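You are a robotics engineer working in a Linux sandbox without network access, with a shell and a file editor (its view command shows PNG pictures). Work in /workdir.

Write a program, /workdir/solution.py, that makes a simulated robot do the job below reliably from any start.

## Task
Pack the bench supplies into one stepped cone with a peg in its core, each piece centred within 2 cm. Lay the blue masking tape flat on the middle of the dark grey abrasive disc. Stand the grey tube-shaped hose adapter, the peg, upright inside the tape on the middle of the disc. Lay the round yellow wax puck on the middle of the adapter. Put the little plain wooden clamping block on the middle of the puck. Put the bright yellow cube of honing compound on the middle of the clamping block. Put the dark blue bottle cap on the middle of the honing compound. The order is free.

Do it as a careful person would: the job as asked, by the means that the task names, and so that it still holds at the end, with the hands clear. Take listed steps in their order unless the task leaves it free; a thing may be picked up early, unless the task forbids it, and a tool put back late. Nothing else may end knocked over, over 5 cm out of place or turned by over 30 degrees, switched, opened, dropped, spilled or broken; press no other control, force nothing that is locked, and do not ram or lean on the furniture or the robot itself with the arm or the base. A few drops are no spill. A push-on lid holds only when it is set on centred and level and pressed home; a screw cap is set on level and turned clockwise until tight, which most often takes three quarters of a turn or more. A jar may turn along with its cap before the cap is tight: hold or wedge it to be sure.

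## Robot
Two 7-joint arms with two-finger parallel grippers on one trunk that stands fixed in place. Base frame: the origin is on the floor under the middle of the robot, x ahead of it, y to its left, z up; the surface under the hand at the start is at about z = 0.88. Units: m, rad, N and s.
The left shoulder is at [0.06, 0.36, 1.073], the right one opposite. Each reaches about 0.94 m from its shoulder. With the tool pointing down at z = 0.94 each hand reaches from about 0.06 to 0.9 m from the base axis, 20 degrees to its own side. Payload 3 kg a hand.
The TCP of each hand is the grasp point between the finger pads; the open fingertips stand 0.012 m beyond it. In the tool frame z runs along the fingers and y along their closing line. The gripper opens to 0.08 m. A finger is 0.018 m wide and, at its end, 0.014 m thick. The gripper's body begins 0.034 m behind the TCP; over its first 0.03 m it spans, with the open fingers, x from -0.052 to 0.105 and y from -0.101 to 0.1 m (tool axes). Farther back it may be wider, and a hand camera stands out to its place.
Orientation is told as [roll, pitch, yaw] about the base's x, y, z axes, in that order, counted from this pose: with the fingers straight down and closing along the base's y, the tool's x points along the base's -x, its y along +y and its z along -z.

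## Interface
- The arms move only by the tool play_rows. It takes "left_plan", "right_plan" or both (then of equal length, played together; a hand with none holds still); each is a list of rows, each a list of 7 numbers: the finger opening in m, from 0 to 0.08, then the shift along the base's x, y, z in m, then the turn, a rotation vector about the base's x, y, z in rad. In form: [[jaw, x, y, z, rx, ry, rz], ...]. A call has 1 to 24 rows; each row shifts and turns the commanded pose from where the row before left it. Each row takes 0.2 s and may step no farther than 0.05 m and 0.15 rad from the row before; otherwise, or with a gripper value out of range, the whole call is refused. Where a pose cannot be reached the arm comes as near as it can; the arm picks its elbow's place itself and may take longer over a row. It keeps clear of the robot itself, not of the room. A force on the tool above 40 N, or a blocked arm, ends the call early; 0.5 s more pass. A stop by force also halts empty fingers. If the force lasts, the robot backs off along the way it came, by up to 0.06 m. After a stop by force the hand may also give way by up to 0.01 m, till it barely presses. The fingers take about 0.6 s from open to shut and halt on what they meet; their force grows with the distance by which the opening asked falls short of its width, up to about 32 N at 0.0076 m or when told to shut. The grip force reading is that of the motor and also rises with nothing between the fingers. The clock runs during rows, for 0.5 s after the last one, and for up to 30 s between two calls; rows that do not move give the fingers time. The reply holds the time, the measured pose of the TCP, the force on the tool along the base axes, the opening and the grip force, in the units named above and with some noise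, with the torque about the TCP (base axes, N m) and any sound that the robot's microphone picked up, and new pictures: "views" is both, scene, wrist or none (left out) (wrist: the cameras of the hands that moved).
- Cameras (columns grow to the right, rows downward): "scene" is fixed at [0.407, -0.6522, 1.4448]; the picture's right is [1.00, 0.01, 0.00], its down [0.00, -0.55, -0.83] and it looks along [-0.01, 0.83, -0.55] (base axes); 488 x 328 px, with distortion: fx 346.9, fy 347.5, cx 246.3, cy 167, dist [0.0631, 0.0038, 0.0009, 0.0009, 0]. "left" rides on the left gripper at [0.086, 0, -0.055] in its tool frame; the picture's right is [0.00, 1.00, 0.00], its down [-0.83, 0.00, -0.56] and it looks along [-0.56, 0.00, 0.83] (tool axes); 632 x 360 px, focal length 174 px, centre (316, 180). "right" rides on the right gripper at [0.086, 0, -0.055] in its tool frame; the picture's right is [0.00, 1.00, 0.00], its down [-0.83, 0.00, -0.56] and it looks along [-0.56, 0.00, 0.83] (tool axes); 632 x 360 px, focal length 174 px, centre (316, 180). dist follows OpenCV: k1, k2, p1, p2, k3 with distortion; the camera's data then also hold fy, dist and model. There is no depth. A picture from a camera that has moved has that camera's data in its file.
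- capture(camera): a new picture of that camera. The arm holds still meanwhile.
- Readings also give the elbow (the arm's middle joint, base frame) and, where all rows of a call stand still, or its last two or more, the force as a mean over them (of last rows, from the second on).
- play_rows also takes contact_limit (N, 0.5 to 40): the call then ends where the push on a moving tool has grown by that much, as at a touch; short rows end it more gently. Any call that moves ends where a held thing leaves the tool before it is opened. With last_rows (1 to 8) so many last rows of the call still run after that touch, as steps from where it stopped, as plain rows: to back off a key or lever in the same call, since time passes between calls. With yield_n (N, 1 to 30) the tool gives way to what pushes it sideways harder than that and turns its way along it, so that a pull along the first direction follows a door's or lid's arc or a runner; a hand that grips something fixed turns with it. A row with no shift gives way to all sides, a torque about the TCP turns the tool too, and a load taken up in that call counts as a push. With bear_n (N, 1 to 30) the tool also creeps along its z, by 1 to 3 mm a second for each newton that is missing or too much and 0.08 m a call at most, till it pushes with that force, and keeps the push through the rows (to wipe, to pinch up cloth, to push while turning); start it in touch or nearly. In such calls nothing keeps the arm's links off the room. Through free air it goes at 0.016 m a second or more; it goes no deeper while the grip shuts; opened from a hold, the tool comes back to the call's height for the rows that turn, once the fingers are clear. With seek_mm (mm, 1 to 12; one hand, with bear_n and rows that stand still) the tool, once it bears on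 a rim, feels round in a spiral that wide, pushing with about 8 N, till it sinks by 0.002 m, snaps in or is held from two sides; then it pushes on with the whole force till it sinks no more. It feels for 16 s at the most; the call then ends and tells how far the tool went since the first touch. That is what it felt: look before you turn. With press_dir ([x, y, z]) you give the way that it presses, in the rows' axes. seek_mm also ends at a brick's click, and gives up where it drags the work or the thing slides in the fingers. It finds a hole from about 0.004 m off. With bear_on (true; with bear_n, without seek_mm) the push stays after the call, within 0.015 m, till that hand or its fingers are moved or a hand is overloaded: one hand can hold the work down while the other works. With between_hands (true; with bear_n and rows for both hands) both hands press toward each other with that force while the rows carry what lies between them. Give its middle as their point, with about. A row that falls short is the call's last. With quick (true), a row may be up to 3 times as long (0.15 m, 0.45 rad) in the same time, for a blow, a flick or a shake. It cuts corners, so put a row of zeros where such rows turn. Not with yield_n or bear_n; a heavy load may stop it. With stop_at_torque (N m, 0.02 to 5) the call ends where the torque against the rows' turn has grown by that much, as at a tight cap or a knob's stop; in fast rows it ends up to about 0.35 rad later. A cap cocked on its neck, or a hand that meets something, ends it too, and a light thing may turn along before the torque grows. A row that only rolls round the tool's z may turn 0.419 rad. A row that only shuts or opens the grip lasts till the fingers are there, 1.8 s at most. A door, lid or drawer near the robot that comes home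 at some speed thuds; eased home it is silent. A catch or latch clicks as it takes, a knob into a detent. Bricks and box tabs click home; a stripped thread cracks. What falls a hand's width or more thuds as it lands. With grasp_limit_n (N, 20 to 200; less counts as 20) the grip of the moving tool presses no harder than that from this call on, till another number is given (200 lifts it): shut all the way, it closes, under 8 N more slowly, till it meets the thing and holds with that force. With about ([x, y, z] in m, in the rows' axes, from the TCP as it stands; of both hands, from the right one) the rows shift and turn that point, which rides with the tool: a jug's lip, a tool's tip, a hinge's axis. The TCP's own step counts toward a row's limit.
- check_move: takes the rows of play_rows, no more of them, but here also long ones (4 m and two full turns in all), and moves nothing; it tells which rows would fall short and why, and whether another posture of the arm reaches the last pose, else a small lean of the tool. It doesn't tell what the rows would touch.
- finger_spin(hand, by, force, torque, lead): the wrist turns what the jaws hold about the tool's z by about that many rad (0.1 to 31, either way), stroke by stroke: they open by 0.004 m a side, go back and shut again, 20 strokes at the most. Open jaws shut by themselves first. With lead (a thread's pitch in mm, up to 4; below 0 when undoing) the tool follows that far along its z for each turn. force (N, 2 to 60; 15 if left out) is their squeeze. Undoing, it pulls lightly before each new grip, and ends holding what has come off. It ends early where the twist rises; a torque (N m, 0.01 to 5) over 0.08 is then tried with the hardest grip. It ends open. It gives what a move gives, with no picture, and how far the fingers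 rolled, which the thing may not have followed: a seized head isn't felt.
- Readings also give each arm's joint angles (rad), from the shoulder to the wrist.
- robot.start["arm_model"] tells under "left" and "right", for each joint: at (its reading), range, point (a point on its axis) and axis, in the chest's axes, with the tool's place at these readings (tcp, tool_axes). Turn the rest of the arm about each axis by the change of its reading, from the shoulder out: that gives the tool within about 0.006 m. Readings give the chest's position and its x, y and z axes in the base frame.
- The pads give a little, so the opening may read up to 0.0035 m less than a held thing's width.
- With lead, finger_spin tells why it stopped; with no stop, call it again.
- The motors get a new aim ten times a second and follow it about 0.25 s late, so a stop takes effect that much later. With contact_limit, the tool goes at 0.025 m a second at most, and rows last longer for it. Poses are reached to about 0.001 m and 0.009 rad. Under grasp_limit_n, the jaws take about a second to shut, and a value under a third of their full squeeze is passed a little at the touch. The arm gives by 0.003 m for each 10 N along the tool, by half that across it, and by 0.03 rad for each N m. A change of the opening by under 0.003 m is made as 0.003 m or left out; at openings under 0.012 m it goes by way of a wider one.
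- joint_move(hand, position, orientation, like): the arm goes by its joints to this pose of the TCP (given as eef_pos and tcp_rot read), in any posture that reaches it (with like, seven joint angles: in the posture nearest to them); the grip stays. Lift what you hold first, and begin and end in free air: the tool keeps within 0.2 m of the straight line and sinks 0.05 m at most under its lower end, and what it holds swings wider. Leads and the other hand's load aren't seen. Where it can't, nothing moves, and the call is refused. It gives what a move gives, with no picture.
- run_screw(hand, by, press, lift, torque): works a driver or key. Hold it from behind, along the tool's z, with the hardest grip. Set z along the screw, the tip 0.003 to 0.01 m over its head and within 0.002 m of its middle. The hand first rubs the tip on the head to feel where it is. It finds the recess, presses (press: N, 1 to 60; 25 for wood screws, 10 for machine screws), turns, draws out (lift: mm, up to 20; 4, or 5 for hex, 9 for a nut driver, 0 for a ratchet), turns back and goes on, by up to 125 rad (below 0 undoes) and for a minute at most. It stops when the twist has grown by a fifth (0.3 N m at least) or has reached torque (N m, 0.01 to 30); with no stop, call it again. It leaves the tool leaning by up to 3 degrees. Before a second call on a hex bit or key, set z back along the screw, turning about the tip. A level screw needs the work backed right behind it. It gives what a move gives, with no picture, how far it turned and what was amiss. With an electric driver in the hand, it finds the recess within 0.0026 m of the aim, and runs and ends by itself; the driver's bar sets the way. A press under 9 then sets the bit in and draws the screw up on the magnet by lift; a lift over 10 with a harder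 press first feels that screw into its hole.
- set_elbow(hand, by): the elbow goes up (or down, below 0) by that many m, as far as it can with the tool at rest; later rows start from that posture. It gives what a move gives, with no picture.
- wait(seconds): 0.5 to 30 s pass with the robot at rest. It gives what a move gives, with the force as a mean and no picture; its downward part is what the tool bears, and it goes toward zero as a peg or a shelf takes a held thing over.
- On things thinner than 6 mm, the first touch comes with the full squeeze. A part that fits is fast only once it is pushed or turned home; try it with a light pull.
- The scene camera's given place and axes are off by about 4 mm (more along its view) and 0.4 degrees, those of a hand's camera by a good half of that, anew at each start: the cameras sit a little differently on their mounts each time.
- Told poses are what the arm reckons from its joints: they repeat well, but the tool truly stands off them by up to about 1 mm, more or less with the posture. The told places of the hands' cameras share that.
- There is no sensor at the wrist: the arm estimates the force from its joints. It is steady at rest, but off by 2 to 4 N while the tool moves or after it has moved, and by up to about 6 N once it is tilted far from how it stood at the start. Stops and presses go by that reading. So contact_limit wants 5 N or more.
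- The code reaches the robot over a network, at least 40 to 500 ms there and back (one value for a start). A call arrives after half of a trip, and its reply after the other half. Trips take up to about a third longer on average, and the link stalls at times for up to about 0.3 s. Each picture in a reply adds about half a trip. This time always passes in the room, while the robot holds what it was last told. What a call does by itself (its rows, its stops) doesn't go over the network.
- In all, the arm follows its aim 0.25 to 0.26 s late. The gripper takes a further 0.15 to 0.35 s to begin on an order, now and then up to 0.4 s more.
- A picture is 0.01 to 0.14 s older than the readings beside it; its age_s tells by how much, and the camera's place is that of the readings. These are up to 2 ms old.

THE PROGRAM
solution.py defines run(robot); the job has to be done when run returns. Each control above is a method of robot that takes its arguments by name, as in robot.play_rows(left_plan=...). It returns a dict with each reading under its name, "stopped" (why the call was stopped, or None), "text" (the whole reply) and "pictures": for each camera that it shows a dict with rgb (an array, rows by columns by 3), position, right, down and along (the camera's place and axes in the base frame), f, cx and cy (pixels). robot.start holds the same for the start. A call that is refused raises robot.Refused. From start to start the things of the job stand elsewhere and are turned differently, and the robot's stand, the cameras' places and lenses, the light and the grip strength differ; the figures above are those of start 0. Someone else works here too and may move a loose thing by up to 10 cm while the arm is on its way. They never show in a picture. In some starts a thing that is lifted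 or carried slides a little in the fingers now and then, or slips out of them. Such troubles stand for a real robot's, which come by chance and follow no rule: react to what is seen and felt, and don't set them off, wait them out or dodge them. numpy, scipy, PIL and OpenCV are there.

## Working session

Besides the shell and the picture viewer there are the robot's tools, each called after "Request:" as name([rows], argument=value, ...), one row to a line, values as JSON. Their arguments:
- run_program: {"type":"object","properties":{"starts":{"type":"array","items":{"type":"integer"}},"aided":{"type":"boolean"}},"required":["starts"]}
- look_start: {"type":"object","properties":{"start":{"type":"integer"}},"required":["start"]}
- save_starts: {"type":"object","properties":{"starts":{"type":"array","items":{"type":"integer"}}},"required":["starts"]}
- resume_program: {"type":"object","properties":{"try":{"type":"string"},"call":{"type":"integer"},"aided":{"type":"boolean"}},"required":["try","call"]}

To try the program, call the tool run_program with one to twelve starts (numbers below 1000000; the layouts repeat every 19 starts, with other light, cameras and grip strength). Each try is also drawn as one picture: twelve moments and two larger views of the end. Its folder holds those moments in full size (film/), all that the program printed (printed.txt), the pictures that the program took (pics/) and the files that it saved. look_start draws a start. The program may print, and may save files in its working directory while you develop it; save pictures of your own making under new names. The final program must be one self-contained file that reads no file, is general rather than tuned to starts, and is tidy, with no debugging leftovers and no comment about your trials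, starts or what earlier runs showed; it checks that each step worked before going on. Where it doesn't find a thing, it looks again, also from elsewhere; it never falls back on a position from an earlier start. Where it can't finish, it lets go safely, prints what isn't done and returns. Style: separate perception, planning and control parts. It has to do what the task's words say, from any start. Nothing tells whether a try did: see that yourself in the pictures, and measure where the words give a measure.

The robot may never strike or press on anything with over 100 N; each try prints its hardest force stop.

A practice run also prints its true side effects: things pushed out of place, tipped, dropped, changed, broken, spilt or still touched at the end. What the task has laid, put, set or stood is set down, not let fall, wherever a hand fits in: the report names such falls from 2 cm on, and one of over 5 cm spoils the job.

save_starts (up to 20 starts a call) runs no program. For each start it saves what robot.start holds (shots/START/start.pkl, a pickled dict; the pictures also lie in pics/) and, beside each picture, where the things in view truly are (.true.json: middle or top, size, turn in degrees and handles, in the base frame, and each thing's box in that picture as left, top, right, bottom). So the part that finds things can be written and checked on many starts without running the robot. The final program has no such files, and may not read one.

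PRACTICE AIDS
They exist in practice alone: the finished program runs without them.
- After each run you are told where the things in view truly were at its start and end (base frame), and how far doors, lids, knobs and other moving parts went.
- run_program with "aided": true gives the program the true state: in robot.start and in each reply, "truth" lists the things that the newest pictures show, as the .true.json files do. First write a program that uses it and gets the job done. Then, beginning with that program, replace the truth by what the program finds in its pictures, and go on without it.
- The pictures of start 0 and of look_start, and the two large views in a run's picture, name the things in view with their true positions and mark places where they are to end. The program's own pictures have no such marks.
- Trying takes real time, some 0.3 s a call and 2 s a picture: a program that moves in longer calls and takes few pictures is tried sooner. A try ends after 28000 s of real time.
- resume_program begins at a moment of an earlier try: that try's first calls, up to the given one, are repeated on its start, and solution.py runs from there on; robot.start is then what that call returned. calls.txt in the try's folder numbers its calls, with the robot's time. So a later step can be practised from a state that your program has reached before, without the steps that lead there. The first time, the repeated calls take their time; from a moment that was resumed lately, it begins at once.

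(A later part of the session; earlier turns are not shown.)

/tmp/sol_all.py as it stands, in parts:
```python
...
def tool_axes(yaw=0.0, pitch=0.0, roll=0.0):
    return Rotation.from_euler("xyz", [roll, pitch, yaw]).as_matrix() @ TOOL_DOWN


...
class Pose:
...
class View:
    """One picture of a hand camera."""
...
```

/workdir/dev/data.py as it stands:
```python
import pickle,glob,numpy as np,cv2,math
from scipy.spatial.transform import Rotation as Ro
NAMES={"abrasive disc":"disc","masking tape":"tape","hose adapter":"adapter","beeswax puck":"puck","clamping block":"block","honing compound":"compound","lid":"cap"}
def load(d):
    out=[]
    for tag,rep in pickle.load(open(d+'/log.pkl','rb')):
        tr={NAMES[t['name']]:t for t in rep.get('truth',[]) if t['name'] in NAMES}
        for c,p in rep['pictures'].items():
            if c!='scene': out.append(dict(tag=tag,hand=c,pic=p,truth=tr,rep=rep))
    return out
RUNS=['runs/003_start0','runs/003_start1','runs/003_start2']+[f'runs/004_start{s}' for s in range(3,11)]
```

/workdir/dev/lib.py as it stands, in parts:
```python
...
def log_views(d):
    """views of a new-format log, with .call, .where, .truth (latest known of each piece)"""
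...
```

```bash
cd /workdir && cat src/p5_plan.py
```

```text
# =============================================================================
# Planning
# =============================================================================

def bearing(hand, place):
    return math.atan2(place[1] - SHOULDERS[hand][1], place[0] - SHOULDERS[hand][0])


def twist(hand, tool):
    """The tool's yaw against the arm's direction, counted the way the wrist can turn."""
    x = upright(-tool.axes[:, 2]) @ tool.axes[:, 0]
    return (math.atan2(-x[1], -x[0]) - bearing(hand, tool.place) + 2.35) % (2 * math.pi) - 2.35


def wrist_place(hand, tool):
    along = tool.axes[:, 2]
    flange = tool.place - 0.207 * along
    out = flange - SHOULDERS[hand]
    return flange - 0.088 * unit(out - (out @ along) * along)


def strain(hand, tool):
    """How awkward a pose is for an arm; infinite where it is out of reach."""
    span = np.linalg.norm(wrist_place(hand, tool) - SHOULDERS[hand])
    turned, lean = twist(hand, tool), angle_between(tool.axes[:, 2], -UP)
    if not (0.215 < span < 0.712 and -1.9 < turned < 3.4 and lean < 1.1):
        return math.inf
    return (2 * abs(span - 0.45) + 2 * ramp(span, 0.25, 0.215) + 2 * ramp(span, 0.68, 0.712)
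            + 0.3 * abs(turned) + ramp(turned, -1.5, -1.9) + ramp(turned, 2.0, 3.4) + 3 * lean)


def body_points(hand, tool):
    """Points on the hand's body and under the wrist and forearm, in the base frame."""
    wrist = wrist_place(hand, tool)
    back = unit((SHOULDERS[hand] - wrist) * (1, 1, 0))
    forearm = patch((-0.04, 0.16), (-0.08, 0.08), -0.065, 0.04) @ [back, np.cross(UP, back), UP]
    return np.vstack([tool.apply(BODY_POINTS), wrist + forearm])


class Relief:
    """Tells how far points keep from the things of a height chart."""

    MARGINS = np.array([0.0, 0.005, 0.01, 0.015, 0.02, 0.03])

    def __init__(self, heights):
        self.layers = np.dstack([Chart.widened(heights, margin) for margin in self.MARGINS])
        self.sideways = np.r_[-1.0, self.MARGINS[:-1]]

    def gap(self, points):
        return np.maximum(points[:, 2:] - self.layers[Chart.cells(points)], self.sideways).min()


class Surroundings:
    """All that is in the way while one piece is handled."""

    def __init__(self, scene, piece=None):
        pieces = scene.piece_heights(leave_out=piece)
        self.inland, self.heights = scene.inland, np.maximum(pieces, scene.clutter)
        self.pieces, self.clutter = Relief(pieces), Relief(scene.clutter)
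        self.hazard = np.maximum(ramp(scene.inland, 0.1, 0.02),
                                 Chart.widened(scene.clutter, 0.03) > 0)

    def tightness(self, hand, tool, opening):
        """A cost for how near the hand comes to things; infinite where it would hit them."""
        fingers, body = tool.apply(finger_points(opening)), body_points(hand, tool)
        finger_gap, body_gap = self.pieces.gap(fingers), self.pieces.gap(body)
        finger_room, body_room = self.clutter.gap(fingers), self.clutter.gap(body)
        over_bench = body[:, 2].min() - BENCH_Z
        if min(finger_gap, body_gap - 0.004, over_bench - 0.004, body_room + 0.012,
               finger_room + 0.012) < 0:
            return math.inf
        return (3 * ramp(min(finger_gap, finger_room), 0.015, 0.0) + 2 * (finger_gap < 0.001)
                + 5 * ramp(body_gap, 0.02, 0.004) + ramp(over_bench, 0.015, 0.004)
                + 2 * ramp(body_room, 0.015, 0.0) + 8 * ramp(body_room, 0.0, -0.012)
                + 12 * ramp(finger_room, 0.001, -0.012))

    def free_spots(self, piece, near, stack):
        """Some bare places of the bench, well away from the stack and the edge."""
        room = ndimage.distance_transform_edt(self.heights == 0) * Chart.CELL
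        free = ((room > piece.radius + 0.035) & (self.inland > piece.radius + 0.04)
                & (np.linalg.norm(Chart.XY - stack[:2], axis=2) > 0.19) & (Chart.XY[..., 0] < 0.75))
        spots = []
        for xy in sorted(Chart.XY[free], key=lambda xy: apart(xy, near)):
            if len(spots) < 5 and all(apart(xy, spot) > 0.1 for spot in spots):
                spots.append(np.r_[xy, BENCH_Z])
        return spots


@dataclass
class Move:
    """One way to take a piece and to set it down."""
    piece: Piece
    hand: str
    width: float
    in_tool: Pose       # the piece in the tool's frame
    goal: Pose          # the piece where it is set down
    cost: float
    floor: float = BENCH_Z + 0.012      # the lowest level at which it is carried

    @property
    def opening(self):
        return min(self.width + 0.018, FULL_OPENING)

    def tool_at(self, pose):
        return pose @ self.in_tool.inverse()

    def drawn_back(self, tool):
        """The tool's pose with the fingertips clear of the piece."""
        behind = -self.in_tool.apply(self.piece.corners)[:, 2].min()
        return tool.shifted(-tool.axes[:, 2] * (behind + FINGER_TIP + 0.018))


def pinch_lines(piece, pose):
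    """The pinches whose closing line lies about level, each with its middle and that line."""
    frames = [pose]
    if piece.round:
        axis = pose.axes[:, 2]
        level = unit(np.cross(axis, UP)) if abs(axis[2]) < 0.999 else pose.axes[:, 1]
        axes = np.c_[np.cross(level, axis), level, axis]
        frames = [Pose(axes @ turn(UP * step * math.pi / 12), pose.place) for step in range(24)]
    for frame in frames:
        for pinch in piece.pinches:
            line = frame.axes @ pinch.line
            if abs(line[2]) < 0.6:
                for sign in (1,) if piece.round else (1, -1):
                    yield pinch, frame.apply(np.array(pinch.middle)), sign * line


def grips(piece, pose, rightings):
    """Tool poses that hold a piece, with fingertips that stay over its foot at both ends."""
    for pinch, middle, line in pinch_lines(piece, pose):
        down = unit(line * line[2] - UP)
        for lean in np.radians([0, -15, 15, -30, 30, -42, 42]):
            along = turn(line * lean) @ down
            axes = np.c_[np.cross(line, along), line, along]
            corners = pose.apply(piece.corners) - middle
            tips = finger_points(pinch.width) @ axes.T
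            for righting, cost in rightings:
                ups = (UP, righting[2])
                if max(along @ up for up in ups) > -0.45:
                    continue
                back = max(0.0, 0.004 - PALM_DEPTH - (corners @ along).min(),
                           *(((corners @ up).min() + 0.0015 - (tips @ up).min()) / -(along @ up)
                             for up in ups))
                for lift in (back, back + 0.008):
                    if lift < 0.0145:
                        yield (Pose(axes, middle - lift * along), pinch.width, righting,
                               pinch.cost + cost + 550 * (lift - back) + 60 * back + 3 * abs(line[2]))


def plan_moves(piece, pose, spots, surroundings, as_it_lies=False):
    """The ways to bring a piece to one of the spots, the best first."""
    rightings = [(upright(pose.axes @ up), 0.0) for up in piece.ups]
    rightings += [(upright(pose.axes @ up), 20.0) for up in piece.spare_ups]
    if as_it_lies:
        rightings += [(upright(pose.axes @ up), 10.0) for up in piece.lying_ups]
    picks = []
    for tool, width, righting, cost in grips(piece, pose, rightings):
        for hand in HANDS:
            move = Move(piece, hand, width, tool.inverse() @ pose, pose, cost + strain(hand, tool))
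            if move.cost < math.inf and strain(hand, move.drawn_back(tool)) < math.inf:
                move.cost += surroundings.tightness(hand, tool, move.opening)
                lean = angle_between(righting @ tool.axes[:, 2], -UP)
                picks.append((move.cost + 3 * lean, move, righting))
    moves = []
    for cost, move, righting in sorted(picks, key=lambda pick: pick[0]):
        if cost == math.inf or len(moves) > 150 * len(spots):
            break
        passing = surroundings.tightness(move.hand, move.drawn_back(move.tool_at(pose)), move.opening)
        for spot in spots:
            for yaw in np.arange(-5, 7) * math.pi / 6:
                goal = piece.resting(turn(UP * yaw) @ righting @ pose.axes, spot, spot[2])
                tool = move.tool_at(goal)
                cost = (move.cost + passing + strain(move.hand, tool) + 0.2 * abs(yaw)
                        + 3 * apart(spot, pose.place))
                if cost < math.inf:
                    cost += surroundings.tightness(move.hand, tool, move.opening)
                if cost < math.inf:
                    moves.append(replace(move, goal=goal, cost=cost))
    return sorted(moves, key=lambda move: move.cost)


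def leading_on(moves, stack, surroundings):
    """Those moves to a free spot after which the piece can be taken to the stack."""
    verdicts = []
    for move in moves:
        known = [works for goal, works in verdicts if goal.is_near(move.goal, 0.01, 0.1)]
        if not known and len(verdicts) < 30:
            level = float(surroundings.heights[Chart.cells(stack)])
            onward = plan_moves(move.piece, move.goal, [np.r_[stack[:2], level]], surroundings)
            known = [bool(onward)]
            verdicts.append((move.goal, known[0]))
        if known and known[0]:
            yield move


def times_met(hand, grip, earlier):
    """How many of some earlier hands' grips are much the same as this one."""
    return sum(hand == other and grip.is_near(tool, 0.006, 0.2) for other, tool in earlier)


def sweep(hand, start, end, via, spacing):
    """Tool poses from one pose to another by way of a point, turning as the wrist can."""
    yaws = [bearing(hand, tool.place) + twist(hand, tool) for tool in (start, end)]
    leans = [turn_between(tool_axes(yaw), tool.axes) for yaw, tool in zip(yaws, (start, end))]
    corners = np.array([start.place, via, end.place])
    marks = np.cumsum([0.0, apart(start.place, via) + 1e-6, apart(via, end.place) + 1e-6])
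    angle = abs(yaws[1] - yaws[0]) + np.linalg.norm(leans[1] - leans[0])
    count = math.ceil(max(marks[-1] / spacing, angle / 0.13))
    return [Pose(turn(leans[0] + share * (leans[1] - leans[0]))
                 @ tool_axes(yaws[0] + share * (yaws[1] - yaws[0])),
                 np.array([np.interp(share * marks[-1], marks, corners[:, k]) for k in range(3)]))
            for share in np.linspace(0, 1, count + 1)]


def detours(start, end):
    """Points between two places that a path may go by, the straight way first."""
    aside = np.cross(UP, unit((end - start) * (1, 1, 0)))
    yield (start + end) / 2
    if apart(start, end) > 0.06:
        for offset in (0.04, -0.04, 0.08, -0.08, 0.13, -0.13, 0.2, -0.2):
            for share in (0.5, 0.25, 0.75):
                yield start + share * (end - start) + offset * aside


def lifted_path(hand, tools, points, ceiling, keep_low):
    """The tool poses at heights where the hand and the points in its frame clear a chart."""
    heights = []
    for tool in tools:
        cloud = np.vstack([body_points(hand, tool), tool.apply(points)])
        lift = (ceiling[Chart.cells(cloud)] - cloud[:, 2]).max()
        heights.append(tool.place[2] + (lift if keep_low else max(lift, 0.0)))
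    heights = ndimage.grey_closing(ndimage.maximum_filter1d(heights, 3), 7, mode="nearest")
    path = [tool.shifted(UP * (z - tool.place[2])) for tool, z in zip(tools, heights)]
    return path if all(strain(hand, tool) < math.inf for tool in path[1:]) else None


def plan_travel(hand, start, end, opening, surroundings):
    """A path of the empty hand, well above all things, that ends over or at a pose."""
    floor = BENCH_Z + (0.11 if apart(start.place, end.place) > 0.03 else 0.02)
    ceiling = np.maximum(Chart.widened(surroundings.heights, 0.02) + 0.03, floor)
    for via in detours(start.place, end.place):
        tools = sweep(hand, start, end, via, 0.035)
        if path := lifted_path(hand, tools, finger_points(opening), ceiling, False):
            return path
    return None


def plan_carry(move, start, end, surroundings):
    """A path of the loaded hand that ends over a pose.

    It keeps low and over bare bench, where a piece that slips does least harm.
    """
    piece, hand = move.piece, move.hand
    spokes = np.vstack([piece.corners * (share, share, 1) for share in (1.0, 0.6, 0.2)])
    points = np.vstack([finger_points(move.width), move.in_tool.apply(spokes)])
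    ceiling = np.maximum(Chart.widened(surroundings.heights, 0.015) + 0.02, move.floor)
    best, least = None, math.inf
    for via in detours(start.place, end.place):
        if path := lifted_path(hand, sweep(hand, start, end, via, 0.02), points, ceiling, True):
            poses = [tool @ move.in_tool for tool in path]
            cost = sum(apart(a.place, b.place) * (1 + 25 * (piece.foot(b) - BENCH_Z))
                       * (1 + 2 * surroundings.hazard[Chart.cells(b.place)])
                       for a, b in zip(poses, poses[1:]))
            if cost < least:
                best, least = path, cost
    return best


def first_leg(path):
    """The part of a carrying path up to its climb, after which the load is looked at."""
    heights = np.array([tool.place[2] for tool in path])
    climb = np.flatnonzero(heights < heights.min() + 0.01)[-1]
    return path[:min(climb, 12) + 1] if 2 < climb and (climb < len(path) - 1 or climb > 14) else path


def survey_poses(hand, attempt):
    """Poses from which a hand sees its half of the bench; other ones at each attempt."""
    side = math.copysign(1, SHOULDERS[hand][1])
    ahead, out = ((0.0, 0.0), (-0.05, 0.06), (-0.03, -0.07), (-0.02, 0.16))[attempt]
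    return [Pose(tool_axes(side * yaw, pitch), np.array([x + ahead, side * (y + out), z]))
            for x, y, z, yaw, pitch in (
                (0.42, 0.47, 1.17, 0.0, 0.25), (0.64, 0.45, 1.14, 0.0, 0.45),
                (0.72, 0.28, 1.12, -1.5, 0.0), (0.50, 0.25, 1.12, -1.5, 0.0),
                (0.42, 0.10, 1.17, 0.0, 0.25), (0.62, 0.10, 1.14, 0.0, 0.45),
                (0.72, 0.15, 1.12, 1.3, 0.0), (0.50, 0.20, 1.12, 1.3, 0.0))]


def poses_around(hand, place, height):
    """Those poses within reach from which the hand's camera sees a place from all sides."""
    poses = []
    for turned in (-1.5, 0.0, 1.5, 3.0):
        axes = tool_axes(bearing(hand, place) + turned)
        poses.append(Pose(axes, np.r_[place[:2], height] + 0.04 * axes[:, 0]))
    return [tool for tool in poses if strain(hand, tool) < math.inf]


def rest_pose(hand):
    return Pose(tool_axes(), np.array([0.32, math.copysign(0.57, SHOULDERS[hand][1]), 1.1]))


def stack_spot(piece, poses):
    """Where a piece's underside belongs: on the last piece's middle, drawn toward the disc's."""
    support, last = SUPPORT[piece], poses[PIECES[PIECES.index(piece) - 1]].place[:2]
    pull = np.clip((poses[DISC].place[:2] - last) / 2, -0.0015, 0.0015)
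    return np.r_[last + pull, support.top(poses[support])]


def sits_right(piece, poses, tolerance):
    """Whether a piece stands level on the middle of its support."""
    support = SUPPORT[piece]
    if not all(needed in poses for needed in (piece, support, DISC)):
        return False
    pose = poses[piece]
    return (apart(pose.place, poses[support].place) <= tolerance
            and apart(pose.place, poses[DISC].place) <= 0.017
            and abs(piece.foot(pose) - support.top(poses[support])) < 0.005
            and piece.tilt(pose) < 0.1)


def in_the_way(piece, poses):
    """The topmost piece that has to go before this one can be stacked, or None."""
    at_goal = piece.resting(np.eye(3), stack_spot(piece, poses), stack_spot(piece, poses)[2])
    later = [other for other in PIECES[PIECES.index(piece) + 1:] if other in poses]
    blocking = []
    for other in later:
        covers = footprint(other, poses[other])
        lying_on = (covers[footprint(piece, poses[piece]) > 0] > 0).sum() > 4 and (
            poses[other].place[2] > poses[piece].place[2] + 0.006)
        if lying_on or (covers[footprint(piece, at_goal) > 0] > piece.foot(at_goal)).any():
            blocking.append(other)
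    return max(blocking, key=lambda other: other.top(poses[other]), default=None)
```

```bash
cd /workdir && cat src/p6_control.py
```

```text
# =============================================================================
# Control
# =============================================================================

class Setback(Exception):
    """A step did not work; the job goes on from what is seen next."""


class Arm:
    """One arm with its gripper and its camera."""

    def __init__(self, robot, hand):
        self.robot, self.hand = robot, hand
        self.mount = Mount()
        self.jaw = FULL_OPENING
        self._read(robot.start)

    def _read(self, reply):
        roll, pitch, yaw = reply[f"{self.hand}_tcp_rot"]
        self.tool = Pose(tool_axes(yaw, pitch, roll), np.array(reply[f"{self.hand}_eef_pos"]))
        self.opening = reply[f"{self.hand}_opening"]

    def _rows(self, path, stride, swing):
        rows = []
        for start, end in zip([self.tool] + path, path):
            shift, spin = end.place - start.place, turn_between(start.axes, end.axes)
            count = math.ceil(max(np.linalg.norm(shift) / stride, np.linalg.norm(spin) / swing, 1))
            rows += [[self.jaw] + (np.r_[shift, spin] / count).tolist()] * count
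        return rows

    def _play(self, rows, **options):
        """Plays rows; tells whether they ran to their end."""
        try:
            reply = self.robot.play_rows(**{f"{self.hand}_plan": rows}, **options)
        except self.robot.Refused as refusal:
            raise Setback(f"a move was refused: {refusal}") from refusal
        self._read(reply)
        if "left the tool" in (reply["stopped"] or ""):
            self._read(self.robot.wait(seconds=1.0))    # the fingers are still closing
        return not (reply["stopped"] or any("out of reach" in key for key in reply))

    def follow(self, path, stride=0.04, **options):
        """Moves along tool poses; tells whether it got to the last."""
        rows = self._rows(path, stride, 0.14)
        return (all(self._play(rows[k:k + 24], **options) for k in range(0, len(rows), 24))
                and self.tool.is_near(path[-1], 0.006, 0.05))

    def rise(self, height):
        self.follow([self.tool.shifted(UP * height)], stride=0.02)

    def sink_till_touch(self):
        self.follow([self.tool.shifted(UP * (BENCH_Z - self.tool.place[2]))], stride=0.005,
                    contact_limit=6)

    def can_follow(self, path):
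        keys = path[::-math.ceil(len(path) / 24)][::-1]
        try:
            reply = self.robot.check_move(**{f"{self.hand}_plan": self._rows(keys, 4.0, 4.0)})
        except self.robot.Refused:
            return False
        return "would fall short" not in reply["text"]

    def set_jaw(self, opening):
        self.jaw = float(min(opening, FULL_OPENING))
        self._play([[self.jaw] + [0.0] * 6])

    @property
    def is_holding(self):
        return self.jaw == 0 and self.opening > 0.006

    def look(self):
        picture = self.robot.capture(camera=self.hand)["pictures"][self.hand]
        return View(picture, self.mount, self.tool, self.opening)


class Job:
    """Builds the stack from the bottom up, always going by what the cameras last showed."""

    ROUNDS = 45
    SEARCHES = 3        # how many may be in vain
    FINE = 0.005        # how far off its middle a piece is left at first
    FAIR = 0.015        # how far off it is left after several tries, or under other pieces

    def __init__(self, robot):
        self.arms = {hand: Arm(robot, hand) for hand in HANDS}
        self.scene = Scene()
        self.laid = set()               # pieces that were set down on the stack and checked there
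        self.tries = Counter()
        self.failed_grips = []
        self.vain_searches = 0

    # The job as a whole

    def build(self):
        views = self.survey(0)
        self.scene.find_all(views, [arm.mount for arm in self.arms.values()])
        self.scene.chart(views)
        for _ in range(self.ROUNDS):
            try:
                if not self.undone():
                    self.review(self.scene.poses[DISC].place)
                    if not self.undone():
                        return
                if self.missing() and self.vain_searches < self.SEARCHES:
                    self.search()
                elif not self.advance(self.undone()[0]):
                    return
            except Setback as setback:
                print(f"Setback: {setback}.")

    def missing(self):
        return [piece for piece in PIECES if piece not in self.scene.poses]

    def undone(self):
        """The pieces from the lowest one on that isn't in its place."""
        poses = self.scene.poses
        done = [DISC in poses] + [piece in self.laid and sits_right(piece, poses, self.FAIR)
                                  for piece in PIECES[1:]]
        return () if all(done) else PIECES[done.index(False):]

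    def advance(self, piece):
        """Does the next thing toward stacking a piece; tells whether there was any."""
        poses = self.scene.poses
        if piece not in poses:
            return False
        if other := in_the_way(piece, poses):
            return self.put_aside(other)
        surroundings = Surroundings(self.scene, piece)
        moves = plan_moves(piece, poses[piece], [stack_spot(piece, poses)], surroundings)
        if move := self.first_workable(moves, surroundings):
            self.transfer(move, onto_stack=True)
            return True
        return self.put_aside(piece) or self.dig_out(piece)

    def put_aside(self, piece):
        """Moves a piece to a free spot from which it can be stacked later."""
        poses, surroundings = self.scene.poses, Surroundings(self.scene, piece)
        spots = surroundings.free_spots(piece, poses[piece].place, poses[DISC].place)
        moves = plan_moves(piece, poses[piece], spots, surroundings, as_it_lies=True)
        move = self.first_workable(leading_on(moves, poses[DISC].place, surroundings), surroundings)
        if move:
            self.transfer(move, onto_stack=False)
        return move is not None

    def dig_out(self, piece):
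        """Takes pieces off the stack till one that lies against it can be put aside."""
        poses = self.scene.poses
        if apart(poses[piece].place, poses[DISC].place) < 0.16:
            for above in reversed(PIECES[1:PIECES.index(piece)]):
                if not self.put_aside(above):
                    break
                if self.put_aside(piece):
                    return True
        return False

    def finish(self):
        """Lets go of anything held, clears the hands and tells what is left undone."""
        for arm in self.arms.values():
            try:
                if arm.is_holding:
                    arm.sink_till_touch()
                    arm.set_jaw(arm.opening + 0.02)
                self.rest(arm)
            except Setback as setback:
                print(f"The {arm.hand} hand did not get back: {setback}.")
        if undone := self.undone():
            print(f"Not done: {names(undone)}.")
        else:
            print("The stack is complete.")

    # Looking

    def survey(self, attempt):
        views = []
        for arm in self.arms.values():
            views += self.look_from(arm, survey_poses(arm.hand, attempt))
        return views

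    def look_from(self, arm, tools):
        self.rest(self.other(arm))
        views = []
        for tool in tools:
            try:
                self.travel(arm, tool)
            except Setback as setback:
                print(f"Looking from where the hand is: {setback}.")
            views.append(arm.look())
        return views

    def review(self, place):
        """Looks at a place from all sides and brings the pieces' poses up to date."""
        height = max(1.11, float(self.scene.piece_heights().max()) + 0.07)
        arm = max(self.arms.values(), key=lambda arm: (
            len(poses_around(arm.hand, place, height)), -apart(arm.tool.place, place)))
        return self.scene.update(self.look_from(arm, poses_around(arm.hand, place, height)))

    def search(self):
        """Looks for the missing pieces over the whole bench, then from nearer by."""
        print(f"Searching for: {names(self.missing())}.")
        views = self.survey(1 + self.vain_searches)
        for piece, place in self.scene.update(views):
            if piece in self.missing():
                self.review(place)
        self.scene.chart(views)
        self.vain_searches += bool(self.missing())

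    def give_up_step(self, place, reason):
        """Ends a step after a new look at the place where it went wrong."""
        self.review(place)
        raise Setback(reason)

    # Moving the empty hand

    def other(self, arm):
        return next(other for other in self.arms.values() if other is not arm)

    def rest(self, arm):
        if not arm.tool.is_near(rest_pose(arm.hand), 0.02, 0.2):
            self.travel(arm, rest_pose(arm.hand))

    def travel(self, arm, end):
        """Brings the empty hand to a pose, or as near above it as the things there allow."""
        path = plan_travel(arm.hand, arm.tool, end, arm.jaw, Surroundings(self.scene))
        if not (path and arm.follow(path)):
            raise Setback(f"the {arm.hand} hand did not reach its place")

    def withdraw(self, arm, move):
        """Lets go, with no more opening than is needed, and draws the fingers back, then up."""
        if arm.is_holding:
            arm.set_jaw(arm.opening + 0.01)
        clear = move.drawn_back(arm.tool)
        arm.follow([clear, clear.shifted(UP * 0.03)], stride=0.012)
        arm.set_jaw(move.opening)

    # Moving a piece

    def first_workable(self, moves, surroundings):
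        """The first of the moves that has a path which the arm can follow."""
        refused, everything = [], Surroundings(self.scene)
        for move in moves:
            arm, grip = self.arms[move.hand], move.tool_at(self.scene.poses[move.piece])
            if times_met(arm.hand, grip, self.failed_grips) or times_met(arm.hand, grip, refused) > 1:
                continue
            ready, end = move.drawn_back(grip), move.tool_at(move.goal)
            there = plan_travel(arm.hand, arm.tool, ready, move.opening, everything)
            carry = there and plan_carry(move, grip, end, surroundings)
            if carry:
                self.rest(self.other(arm))
                keys = there[::4] + [there[-1], ready, grip] + carry[::4] + [carry[-1], end]
                if arm.can_follow(keys + [move.drawn_back(end)]):
                    return move
            refused.append((arm.hand, grip))
            if len(refused) >= 40:
                break
        return None

    def transfer(self, move, onto_stack):
        """Takes a piece to its goal and checks that it stands there."""
        arm, piece, poses = self.arms[move.hand], move.piece, self.scene.poses
        print(f"Taking the {piece.name} {'to the stack' if onto_stack else 'aside'}.")
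        load = self.take(arm, move)
        try:
            self.deliver(arm, move, load, onto_stack)
        except Setback as setback:
            place = arm.tool.place
            if arm.is_holding:
                self.abandon(arm, move, load)
            else:
                self.withdraw(arm, move)
            self.give_up_step(place, str(setback))
        near = [other for other in PIECES
                if other in poses and apart(poses[other].place, move.goal.place) < 0.15]
        if self.scene.check([arm.look()], near)[piece] is not Verdict.SEEN:
            self.review(move.goal.place)
        if onto_stack:
            self.tries[piece] += 1
            if sits_right(piece, poses, self.FINE if self.tries[piece] < 3 else self.FAIR):
                self.laid.add(piece)

    def take(self, arm, move):
        """Grips a piece and tells how it sits in the fingers."""
        piece, poses = move.piece, self.scene.poses
        planned = poses[piece]
        self.travel(arm, move.drawn_back(move.tool_at(planned)).shifted(UP * 0.07))
        arm.set_jaw(move.opening)
        try:
            self.reach_round(arm, move, planned)
            arm.set_jaw(0.0)
            if abs(arm.opening - move.width) > 0.006:
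                raise Setback(f"the fingers did not close on the {piece.name} as they should")
        except Setback as setback:
            self.failed_grips.append((arm.hand, move.tool_at(planned)))
            self.withdraw(arm, move)
            self.give_up_step(planned.place, str(setback))
        view = arm.look()
        self.scene.confirm(piece, [view])
        self.laid.discard(piece)
        load = Load(piece, poses.pop(piece), view)
        move.in_tool = load.in_tool
        return load

    def reach_round(self, arm, move, planned):
        """Comes down on a piece, looking at it twice on the way, till the fingers are beside it."""
        ready = move.drawn_back(self.aim_at(arm, move, planned))
        over = ready.shifted(UP * (arm.tool.place[2] - ready.place[2]))
        if not arm.follow([over, ready], stride=0.02):
            raise Setback(f"the hand did not get to the {move.piece.name}")
        grip = self.aim_at(arm, move, planned)
        if not (arm.follow([move.drawn_back(grip), grip], stride=0.005, contact_limit=8)
                or arm.tool.is_near(grip, 0.002, 0.03)):
            raise Setback(f"the fingers did not get round the {move.piece.name}")

    def aim_at(self, arm, move, planned):
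        """The tool's pose for the grip, by a new picture."""
        piece, poses = move.piece, self.scene.poses
        verdict = self.scene.check([arm.look()], [piece])[piece]
        if (verdict in (Verdict.DOUBTFUL, Verdict.GONE)
                or not poses[piece].is_near(planned, 0.008, 0.15)):
            raise Setback(f"the {piece.name} is not where it was")
        return move.tool_at(poses[piece])

    def deliver(self, arm, move, load, onto_stack):
        """Carries the load to its goal, sets it down and lets go."""
        for _ in range(3):
            self.carry(arm, move, load, onto_stack)
            if self.lower(arm, move, load):
                resting = arm.tool @ load.in_tool
                self.scene.poses[move.piece] = move.piece.resting(
                    move.goal.axes, resting.place, move.piece.foot(move.goal))
                self.withdraw(arm, move)
                return
        raise Setback(f"the {move.piece.name} did not touch down where it should")

    def abandon(self, arm, move, load):
        """Carries the load, high over all things, to a free spot and sets it down there."""
        piece, surroundings = move.piece, Surroundings(self.scene)
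        stack = self.scene.poses.get(DISC, move.goal).place
        move.floor = max(piece.foot(arm.tool @ load.in_tool) + 0.02, BENCH_Z + 0.05)
        for spot in surroundings.free_spots(piece, arm.tool.place, stack):
            move.goal = piece.resting(move.goal.axes, spot, BENCH_Z)
            end = move.tool_at(move.goal)
            if strain(arm.hand, end) + surroundings.tightness(arm.hand, end, move.opening) < math.inf:
                try:
                    self.deliver(arm, move, load, onto_stack=False)
                    return
                except Setback as setback:
                    print(f"Setback: {setback}.")
            if not arm.is_holding:
                break
        if arm.is_holding:
            arm.sink_till_touch()
        self.withdraw(arm, move)

    def watch(self, arm, move, load):
        """Checks that the load is still held, and how; gives the picture."""
        if not arm.is_holding:
            raise Setback(f"the {move.piece.name} slipped out of the fingers")
        view = arm.look()
        if load.watch(view):
            print(f"The {move.piece.name} has slid in the fingers.")
        move.in_tool = load.in_tool
        return view

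    def carry(self, arm, move, load, onto_stack):
        """Brings the load over its goal, leg by leg."""
        for _ in range(12):
            path = plan_carry(move, arm.tool, move.tool_at(move.goal), Surroundings(self.scene))
            if not path:
                raise Setback(f"there is no way on with the {move.piece.name}")
            leg = first_leg(path)
            ran = arm.follow(leg, stride=0.03)
            view = self.watch(arm, move, load)
            if not ran:
                raise Setback(f"the hand was held up with the {move.piece.name}")
            if leg is path:
                if onto_stack:
                    self.aim_at_stack(view, move, load)
                if apart(arm.tool.place, move.tool_at(move.goal).place) < 0.008:
                    return
        raise Setback(f"the {move.piece.name} did not get to its goal")

    def aim_at_stack(self, view, move, load):
        """Checks the stack under the load and sets the goal by it."""
        piece = move.piece
        held = solids({piece: view.tool @ load.in_tool})
        verdicts = self.scene.check([view], PIECES[:PIECES.index(piece)], held).values()
        if self.undone()[0] is not piece or (Verdict.DOUBTFUL in verdicts
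                                             and Verdict.SEEN not in verdicts):
            raise Setback("the stack is not as it was left")
        spot = stack_spot(piece, self.scene.poses)
        move.goal = piece.resting(move.goal.axes, spot, spot[2])

    def lower(self, arm, move, load):
        """Lowers the load till it touches; tells whether it then stands on its goal."""
        end = move.tool_at(move.goal)
        over = end.shifted(UP * (arm.tool.place[2] - end.place[2]))
        arm.follow([over, end.shifted(UP * 0.005)], stride=0.005, contact_limit=6)
        touched = False
        for _ in range(2):
            if arm.is_holding:
                touched = not arm.follow([end.shifted(-UP * 0.007)], stride=0.001, contact_limit=5)
                if arm.is_holding and touched and abs(arm.tool.place[2] - end.place[2]) < 0.003:
                    return True
        self.watch(arm, move, load)
        resting = arm.tool @ load.in_tool
        return (touched and apart(resting.place, move.goal.place) < 0.008
                and abs(move.piece.foot(resting) - move.piece.foot(move.goal)) < 0.005)


def names(pieces):
    return ", ".join(piece.name for piece in pieces)


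def run(robot):
    job = Job(robot)
    try:
        job.build()
    except Exception as error:    # whatever went wrong, the hands still have to let go safely
        print(f"Stopping: {error}.")
    job.finish()
```

```bash
cd /workdir && cat dev/bed.py dev/lib.py dev/wrap.py dev/drop.py dev/rep.py dev/seg.sh; ls runs runs/009*
```

```text
"""find_fallen on the review groups of logs: pieces near the reviewed place, against the truth"""
import sys; sys.path.insert(0,'/workdir/dev')
from lib import *
import os
def groups(d):
    mounts,V,log=log_views(d)
    sc=Scene(); sc.find_all(V[:16],list(mounts.values()))
    G=[]
    for v in V[16:]:
        if 'look_from' not in v.where: continue
        if G and v.call-G[-1][-1].call<=4 and (v.where==G[-1][-1].where) and len(G[-1])<(16 if 'survey' in v.where else 4): G[-1].append(v)
        else: G.append([v])
    return sc,G
def cases(d):
    sc,G=groups(d); seen=set()
    for g in G:
        tr=g[-1].truth; mid=np.mean([v.tool.place for v in g],0)
        for p,t in tr.items():
            if p is DISC or (len(g)<8 and apart(t['centre'],mid)>.2): continue
            upright_=t['tilt']<3 or t['tilt']>177
            covered=any(q is not p and apart(u['centre'],t['centre'])<.03 and u['centre'][2]>t['centre'][2]+.01 for q,u in tr.items())
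            if covered or (upright_ and t['foot_top_z'][0]<.881 and apart(t['centre'],tr[DISC]['centre'])>.13): continue
            key=(p.name,tuple(np.round(t['centre'],2)),len(g)>8)
            if key in seen: continue
            seen.add(key)
            known={q:true_pose(u,q) for q,u in tr.items() if q is not p and (u['tilt']<3 or u['tilt']>177)}
            yield sc,g,p,t,known
if __name__=='__main__':
  for d in sys.argv[1:]:
    for sc,g,p,t,known in cases(d):
        t0=time.time(); s=find_fallen(p,g,known,sc.inland)
        err=np.linalg.norm(s.pose.place-t['centre'])*1e3 if s.pose else -1
        tilt=math.degrees(angle_between(s.pose.axes[:,2],UP)) if s.pose else -1
        flag='' if err<5 and s.quality>.72 else '  <<<<'
        print(d[4:],g[0].call,len(g),p.name[:14],'z%.3f tilt %d'%(t['centre'][2],t['tilt']),'-> q%.2f err %.0f tilt %.0f'%(s.quality,err,tilt),'%.0fs'%(time.time()-t0),flag,flush=True)
import sys,glob,time
sys.path.insert(0,'/workdir/dev')
from data import *
import types
def build(parts=None):
    src=''.join(open(f).read() for f in sorted(glob.glob('/workdir/src/p[0-9]*.py')))
    return src
sol=types.ModuleType('sol'); sys.modules['sol']=sol
open('/tmp/sol_all.py','w').write(build())
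exec(compile(build(),'/tmp/sol_all.py','exec'),sol.__dict__)
globals().update({k:v for k,v in sol.__dict__.items() if not k.startswith('__')})
KEY=dict(zip(['disc','tape','adapter','puck','block','compound','cap'],PIECES))
SHORT={v:k for k,v in KEY.items()}
def views_of(d):
    mounts={h:Mount() for h in HANDS}; out=[]
    for v in load(d):
        h=v['hand']; r=v['rep']; e=r[h+'_tcp_rot']
        w=View(v['pic'],mounts[h],Pose(tool_axes(e[2],e[1],e[0]),np.array(r[h+'_eef_pos'])),r[h+'_opening'])
        w.tag=v['tag']; w.hand=h; w.truth=v['truth']; out.append(w)
    return mounts,out
def true_pose(t,piece=None):
    p=Pose(turn(UP*math.radians(t['yaw'])),np.array(t['centre'],float))
    if piece is not None and abs(t['foot_top_z'][0]-.88)<.0006: p=p.shifted(UP*(.88-piece.foot(p)))
    return p
def draw(view,items,k=3,w=70,others=()):
    im=cv2.resize(np.clip(view.rgb[...,::-1],0,255).astype(np.uint8),None,fx=k,fy=k,interpolation=cv2.INTER_CUBIC)
    for piece,pose in items:
        e=find_edges(piece,pose,view,list(others),.004)
        if e is None: continue
        for a,b,wt in zip(view.project(pose.apply(e.points))[0],e.pixels,e.weights):
            cv2.circle(im,tuple(((a+.5)*k).astype(int)),1,(0,0,255),-1)
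            if wt>.3: cv2.circle(im,tuple(((b+.5)*k).astype(int)),1,(0,255,0),-1)
    if w is None: return im
    x,y=((np.clip(view.project(items[0][1].place)[0],0,view.size))*k).astype(int); W=w*k
    return cv2.copyMakeBorder(im,W,W,W,W,0)[y:y+2*W,x:x+2*W]
def sheet(tiles,n,path):
    tiles=list(tiles)
    while len(tiles)%n: tiles.append(tiles[0]*0)
    cv2.imwrite(path,np.vstack([np.hstack(tiles[i:i+n]) for i in range(0,len(tiles),n)]))
def calibrated(d):
    mounts,V=views_of(d); S=[v for v in V if v.tag=='survey']
    tr={}
    for v in S: tr.update(v.truth)
    poses={KEY[n]:true_pose(t,KEY[n]) for n,t in tr.items()}
    P=calibrate(list(mounts.values()),S,poses)
    return V,P,tr

import pickle
TN=dict(zip(["abrasive disc","masking tape","hose adapter","beeswax puck","clamping block","honing compound","lid"],PIECES))
def log_views(d):
    """views of a new-format log, with .call, .where, .truth (latest known of each piece)"""
    log=pickle.load(open(f'/workdir/runs/{d}/log.pkl','rb'))
    mounts={h:Mount() for h in HANDS}; out=[]; truth={}; last={h:log[0][2] for h in HANDS}
    for i,(name,k,rep,where) in enumerate(log):
        for t in rep.get('truth') or []:
            if t['name'] in TN: truth[TN[t['name']]]=t
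        for h in HANDS:
            if h+'_plan' in k and name=='play_rows': last[h]=rep
        if name=='capture':
            h=k['camera']; r=last[h]; e=r[h+'_tcp_rot']
            w=View(rep['pictures'][h],mounts[h],Pose(tool_axes(e[2],e[1],e[0]),np.array(r[h+'_eef_pos'])),r[h+'_opening'])
            w.call,w.where,w.hand,w.truth,w.opening=i,where,h,dict(truth),r[h+'_opening']; out.append(w)
    return mounts,out,log


# ---- development wrapper ----
import pickle as _pickle, traceback as _tb, sys as _sys
_run = run
class _Rec:
    def __init__(s, robot):
        s.r = robot; s.start = robot.start; s.Refused = robot.Refused; s.log = [('start', {}, robot.start, '')]; s.truth = {}
    def __getattr__(s, name):
        def call(**k):
            f = _sys._getframe(1); st = []
            while f and f.f_code.co_name not in ('run', 'build', '_b'):
                if f.f_code.co_name not in ('<genexpr>', '_play', 'play'): st.append(f.f_code.co_name)
                f = f.f_back
            where = '<'.join(st[:3])
            rep = getattr(s.r, name)(**k); s.log.append((name, k, rep, where))
            if name == 'play_rows':
                h = 'left' if 'left_plan' in k else 'right'
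                print(f"   #{len(s.log)-1} t{rep['time']} {where} {h[0]} n{len(k[h+'_plan'])}", rep[h+'_eef_pos'], rep[h+'_tcp_rot'], 'F', rep[h+'_contact_force'], 'o', rep[h+'_opening'], (rep['stopped'] or '')[:70], [x for x in rep if 'reach' in x] or '')
            elif name == 'check_move': print(f"   #{len(s.log)-1} check", rep['text'][:300].replace('\n', ' | '))
            for t in rep.get('truth') or []:
                n = t['name']
                if n in ("abrasive disc","masking tape","hose adapter","beeswax puck","clamping block","honing compound","lid"):
                    if n not in s.truth or np.linalg.norm(np.subtract(t['centre'], s.truth[n]['centre'])) > .0015: print('      truth', n, t['centre'], t['yaw'], t['tilt'], t['foot_top_z'])
                    s.truth[n] = t
            return rep
        return call
_confirm = Scene.confirm
def _c(self, piece, views, held=()):
    r = _confirm(self, piece, views, held)
    if r is not Verdict.HIDDEN:
        print('      confirm', piece.name, r.name, self.poses[piece].place.round(4), 'q%.2f' % judge(piece, self.poses[piece], views, solids(self.poses, piece) + list(held)).quality if len(views) < 5 else '')
    return r
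Scene.confirm = _c
_ff = find_fallen
def find_fallen(piece, *a):
    r = _ff(piece, *a)
    print('      find_fallen', piece.name, 'q%.2f' % r.quality, r.pose and (r.pose.place.round(4), r.pose.axes[2].round(2)))
    return r
_build = Job.build
def _b(self):
    try: _build(self)
    except Exception: _tb.print_exc(file=_sys.stdout); raise
Job.build = _b
def run(robot):
    rec = _Rec(robot)
    try: _run(rec)
    except Exception: _tb.print_exc(file=_sys.stdout)
    finally:
        _pickle.dump(rec.log, open('log.pkl', 'wb')); print('\n' * 3000)


# ---- development: lets pieces go in mid-carry, to practise the recovery ----
_call = _Rec.__getattr__
def _ga(s, name):
    call = _call(s, name)
    if name != 'play_rows': return call
    if 'rng' not in s.__dict__:
        s.rng = np.random.default_rng(int(abs(s.start['left_eef_pos'][0]) * 1e4) + SEED); s.drops = Counter()
    def play(**k):
        f = _sys._getframe(1); move = None
        while f:
            if f.f_code.co_name == 'carry': move = f.f_locals['move']; last = f.f_locals['leg'] is f.f_locals['path']
            f = f.f_back
        key = 'left_plan' if 'left_plan' in k else 'right_plan'
        if move and s.drops[move.piece] < 1 and s.rng.random() < (PROB.get(move.piece.name, 0) * (1 if last else 0.3)):
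            s.drops[move.piece] += 1
            n = int(s.rng.integers(1, len(k[key]) + 1)); rows = k[key]
            print('DROP', move.piece.name, n, 'of', len(rows))
            call(**{key: rows[:n] + [[min(move.width + 0.02, 0.08)] + [0.0] * 6] * 2})
            call(**{key: [[0.08, 0, 0, 0.03, 0, 0, 0]]})
            rep = dict(call(**{key: [[0.0] * 7]})); rep['stopped'] = 'the held thing left the tool'
            return rep
        return call(**k)
    return play
_Rec.__getattr__ = _ga
import sys,glob,pickle,numpy as np,re
N=["abrasive disc","masking tape","hose adapter","beeswax puck","clamping block","honing compound","lid"]
for d in sorted(glob.glob(f'/workdir/runs/{sys.argv[1]}_start*'),key=lambda s:int(s.split('start')[-1])):
    L=[l.strip() for l in open(d+'/printed.txt') if l.strip() and not l.startswith('   ')]
    t=' '.join(L)
    t=re.sub(r'Taking the (\w+ )?(\w+) to the stack\.',r'>\2',t); t=re.sub(r'Taking the (\w+ )?(\w+) aside\.',r'<\2',t).replace('Setback: ','!')
    print(d.split('/')[-1],t)
#!/bin/bash
# seg.sh run pattern nlines [occurrence]
f=/workdir/runs/$1/printed.txt; n=$(grep -n "$2" $f | sed -n "${4:-1}p" | cut -d: -f1)
sed -n "$n,$((n+$3))p" $f | grep -v "look_from\|travel<rest\|check every" | sed 's/stopped in row/STOP/; s/(\(left\|right\) hand): the force on the tool//; s/follow<//; s/<transfer//; s/<deliver//; s/      /  /; s/array//g' | cut -c1-150
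runs:
002_start0
003_start0
003_start1
003_start2
003_start3
004_start10
004_start3
004_start4
004_start5
004_start6
004_start7
004_start8
004_start9
005_start0
006_start10
006_start17
006_start18
006_start3
006_start4
006_start6
007_start1
007_start18
007_start2
007_start5
007_start7
007_start8
008_start11
008_start12
008_start13
008_start14
008_start15
008_start16
008_start9
009_start19
009_start20
009_start21
009_start22

runs/009_start19:
calls.txt
film
film.png
log.pkl
pics
printed.txt
solution.py

runs/009_start20:
calls.txt
film
film.png
log.pkl
pics
printed.txt
solution.py

runs/009_start21:
calls.txt
film
film.png
log.pkl
pics
printed.txt
solution.py

runs/009_start22:
calls.txt
film
film.png
log.pkl
pics
printed.txt
solution.py
```

```bash
cd /workdir && time timeout 550 python3 dev/bed.py 009_start21 2>&1 | tail -30; python3 dev/rep.py 009
```

```text
009_start19 >tape DROP masking tape 11 of 11 Looking from where the hand is: the left hand did not reach its place. !the masking tape slipped out of the fingers. >tape >adapter DROP hose adapter 7 of 9 !the hose adapter slipped out of the fingers. Searching for: hose adapter. >adapter >puck DROP wax puck 2 of 8 Looking from where the hand is: the left hand did not reach its place. !the wax puck slipped out of the fingers. >puck >block >compound DROP honing compound 4 of 13 !the honing compound slipped out of the fingers. >compound >cap DROP bottle cap 4 of 7 !the bottle cap slipped out of the fingers. >cap The stack is complete.
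009_start20 >tape >adapter The hose adapter has slid in the fingers. DROP hose adapter 6 of 9 !the hose adapter slipped out of the fingers. >adapter The hose adapter has slid in the fingers. !the hose adapter did not touch down where it should. !the hose adapter did not touch down where it should. !the hose adapter slipped out of the fingers. !the hose adapter did not touch down where it should. Searching for: hose adapter. >adapter >puck >block DROP clamping block 8 of 8 !the clamping block slipped out of the fingers. Searching for: clamping block. Searching for: clamping block. >block >compound DROP honing compound 3 of 7 Looking from where the hand is: the left hand did not reach its place. !the honing compound slipped out of the fingers. <compound >compound The honing compound has slid in the fingers. The honing compound has slid in the fingers. !the honing compound did not touch down where it should. >compound >cap The bottle cap has slid in the fingers. The bottle cap has slid in the fingers. DROP bottle cap 2 of 7 Looking from where the hand is: the left hand did not reach its place. !the bottle cap slipped out of the fingers. >cap The stack is complete.
009_start21 >tape >adapter >puck Looking from where the hand is: the left hand did not reach its place. !the wax puck is not where it was. >puck DROP wax puck 4 of 4 !the wax puck slipped out of the fingers. >puck >block >compound DROP honing compound 7 of 8 !the honing compound slipped out of the fingers. <compound !the hand was held up with the honing compound. >puck Looking from where the hand is: the left hand did not reach its place. !the fingers did not get round the wax puck. >puck !the stack is not as it was left. >puck The wax puck has slid in the fingers. The wax puck has slid in the fingers. >puck The wax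 puck has slid in the fingers. The wax puck has slid in the fingers. >puck The wax puck has slid in the fingers. The wax puck has slid in the fingers. The wax puck has slid in the fingers. The wax puck has slid in the fingers. !the wax puck did not touch down where it should. >puck !the fingers did not get round the wax puck. >puck !the fingers did not get round the wax puck. >puck !the fingers did not get round the wax puck. >puck >puck !the wax puck did not touch down where it should. >puck >puck >puck The wax puck has slid in the fingers. !the wax puck did not touch down where it should. >puck !the wax puck did not touch down where it should. >puck The wax puck has slid in the fingers. !the wax puck did not touch down where it should. >puck The wax puck has slid in the fingers. !the wax puck did not touch down where it should. >puck >puck >puck >puck The wax puck has slid in the fingers. >puck The wax puck has slid in the fingers. >puck >puck >puck The wax puck has slid in the fingers. !the wax puck did not touch down where it should. >puck >puck >puck >puck >puck >puck >puck >puck >puck >puck >puck The wax puck has slid in the fingers. >puck >puck !the wax puck is not where it was. Not done: wax puck, clamping block, honing compound, bottle cap.
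009_start22 >tape >adapter DROP hose adapter 3 of 9 !the hose adapter slipped out of the fingers. >adapter >puck DROP wax puck 5 of 11 !the wax puck slipped out of the fingers. >puck >block DROP clamping block 1 of 4 !the clamping block slipped out of the fingers. >block >compound DROP honing compound 2 of 6 Looking from where the hand is: the left hand did not reach its place. !the honing compound slipped out of the fingers. >compound >cap DROP bottle cap 3 of 9 !the bottle cap slipped out of the fingers. >cap The stack is complete.
real	2m6.219s
user	0m3.183s
sys	0m49.481s
```

```bash
cd /workdir && free -m; du -sh runs/009*/log.pkl; df -h /workdir | tail -1; cat /sys/fs/cgroup/memory.max 2>/dev/null
```

```text
               total        used        free      shared  buff/cache   available
Mem:            3984         267        3792          13          96        3716
Swap:              0           0           0
73M	runs/009_start19/log.pkl
127M	runs/009_start20/log.pkl
302M	runs/009_start21/log.pkl
65M	runs/009_start22/log.pkl
/dev/vda        252G  4.5G   77G   6% /
```

```bash
cd /workdir && python3 - <<'E'
s=open('dev/lib.py').read()
s=s.replace("def log_views(d):","def log_views(d,lazy=False):")
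s=s.replace("""            w=View(rep['pictures'][h],mounts[h],Pose(tool_axes(e[2],e[1],e[0]),np.array(r[h+'_eef_pos'])),r[h+'_opening'])
            w.call""","""            a=(rep['pictures'][h],mounts[h],Pose(tool_axes(e[2],e[1],e[0]),np.array(r[h+'_eef_pos'])),r[h+'_opening'])
            w=types.SimpleNamespace(make=(lambda a=a:View(*a)),tool=a[2]) if lazy and len(out)>=16 else View(*a)
            w.call""")
open('dev/lib.py','w').write(s)
s=open('dev/bed.py').read()
s=s.replace("log_views(d)","log_views(d,True)")
s=s.replace("            yield sc,g,p,t,known","""            if made is None:
                made=[v.make() for v in g]
                for a,b in zip(made,g): a.call=b.call
            yield sc,made,p,t,known""").replace("        tr=g[-1].truth;","        made=None; tr=g[-1].truth;")
open('dev/bed.py','w').write(s)
E
(timeout 550 python3 dev/bed.py 009_start19 009_start20 > /tmp/b1.txt 2>&1 &  timeout 550 python3 dev/bed.py 009_start22 009_start21 > /tmp/b2.txt 2>&1; wait); cat /tmp/b1.txt /tmp/b2.txt
```

```text
start19 52 4 masking tape z0.901 tilt 0 -> q1.00 err 1 tilt 0 2s 
start19 96 4 hose adapter z0.959 tilt 0 -> q0.40 err 37 tilt 180 2s   <<<<
start19 104 16 masking tape z0.901 tilt 0 -> q0.97 err 0 tilt 0 4s 
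start19 104 16 hose adapter z0.959 tilt 0 -> q0.91 err 1 tilt 0 6s 
start19 170 4 hose adapter z0.934 tilt 0 -> q0.88 err 1 tilt 2 5s 
start19 234 4 clamping block z1.014 tilt 0 -> q0.96 err 2 tilt 1 4s 
start19 305 4 bottle cap z1.061 tilt 0 -> q0.95 err 1 tilt 5 1s 
start20 73 4 masking tape z0.901 tilt 0 -> q1.00 err 1 tilt 0 2s 
start20 73 4 hose adapter z0.912 tilt 88 -> q0.99 err 1 tilt 88 3s 
start20 159 16 masking tape z0.901 tilt 0 -> q1.00 err 1 tilt 0 4s 
start20 251 4 clamping block z1.014 tilt 0 -> q0.98 err 1 tilt 1 3s 
start20 261 16 clamping block z1.014 tilt 0 -> q0.96 err 1 tilt 1 6s 
start20 373 4 honing compoun z0.893 tilt 115 -> q0.99 err 1 tilt 117 2s 
start20 436 4 honing compoun z1.040 tilt 180 -> q0.93 err 1 tilt 179 7s 
start20 485 4 honing compoun z1.040 tilt 180 -> q0.98 err 1 tilt 178 7s 
start20 485 4 bottle cap z0.888 tilt 0 -> q1.00 err 0 tilt 0 1s 
start20 511 4 bottle cap z1.061 tilt 0 -> q0.97 err 1 tilt 1 1s 
start22 162 4 wax puck z0.990 tilt 0 -> q0.97 err 1 tilt 0 2s 
start22 210 4 clamping block z1.014 tilt 0 -> q0.95 err 2 tilt 2 2s 
start22 210 4 honing compoun z0.898 tilt 90 -> q0.90 err 2 tilt 90 8s 
start22 255 4 honing compoun z1.045 tilt 90 -> q0.99 err 1 tilt 90 6s 
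start22 283 4 bottle cap z1.071 tilt 0 -> q0.95 err 1 tilt 1 2s 
start21 110 4 hose adapter z0.934 tilt 0 -> q0.58 err 9 tilt 0 3s   <<<<
start21 177 4 honing compoun z1.040 tilt 0 -> q1.00 err 1 tilt 2 8s 
start21 203 4 hose adapter z0.936 tilt 60 -> q0.85 err 1 tilt 62 1s 
start21 203 4 wax puck z0.916 tilt 56 -> q0.46 err 1 tilt 90 1s   <<<<
start21 203 4 clamping block z0.900 tilt 90 -> q0.87 err 1 tilt 90 2s 
start21 252 4 wax puck z0.908 tilt 31 -> q1.00 err 1 tilt 32 2s 
start21 285 4 hose adapter z0.935 tilt 58 -> q0.90 err 1 tilt 60 2s 
start21 285 4 wax puck z0.908 tilt 31 -> q1.00 err 2 tilt 31 2s 
start21 443 4 wax puck z0.911 tilt 42 -> q0.91 err 1 tilt 138 2s 
start21 517 4 wax puck z0.896 tilt 8 -> q0.99 err 1 tilt 9 2s 
start21 545 4 wax puck z0.896 tilt 9 -> q0.98 err 2 tilt 11 2s 
start21 679 4 clamping block z0.900 tilt 90 -> q0.99 err 1 tilt 90 2s 
start21 752 4 wax puck z0.910 tilt 37 -> q0.96 err 1 tilt 38 2s 
start21 839 4 wax puck z0.909 tilt 34 -> q0.99 err 1 tilt 34 2s 
start21 874 4 wax puck z0.908 tilt 34 -> q1.00 err 1 tilt 146 2s 
start21 926 4 wax puck z0.896 tilt 9 -> q0.98 err 1 tilt 11 2s 
```

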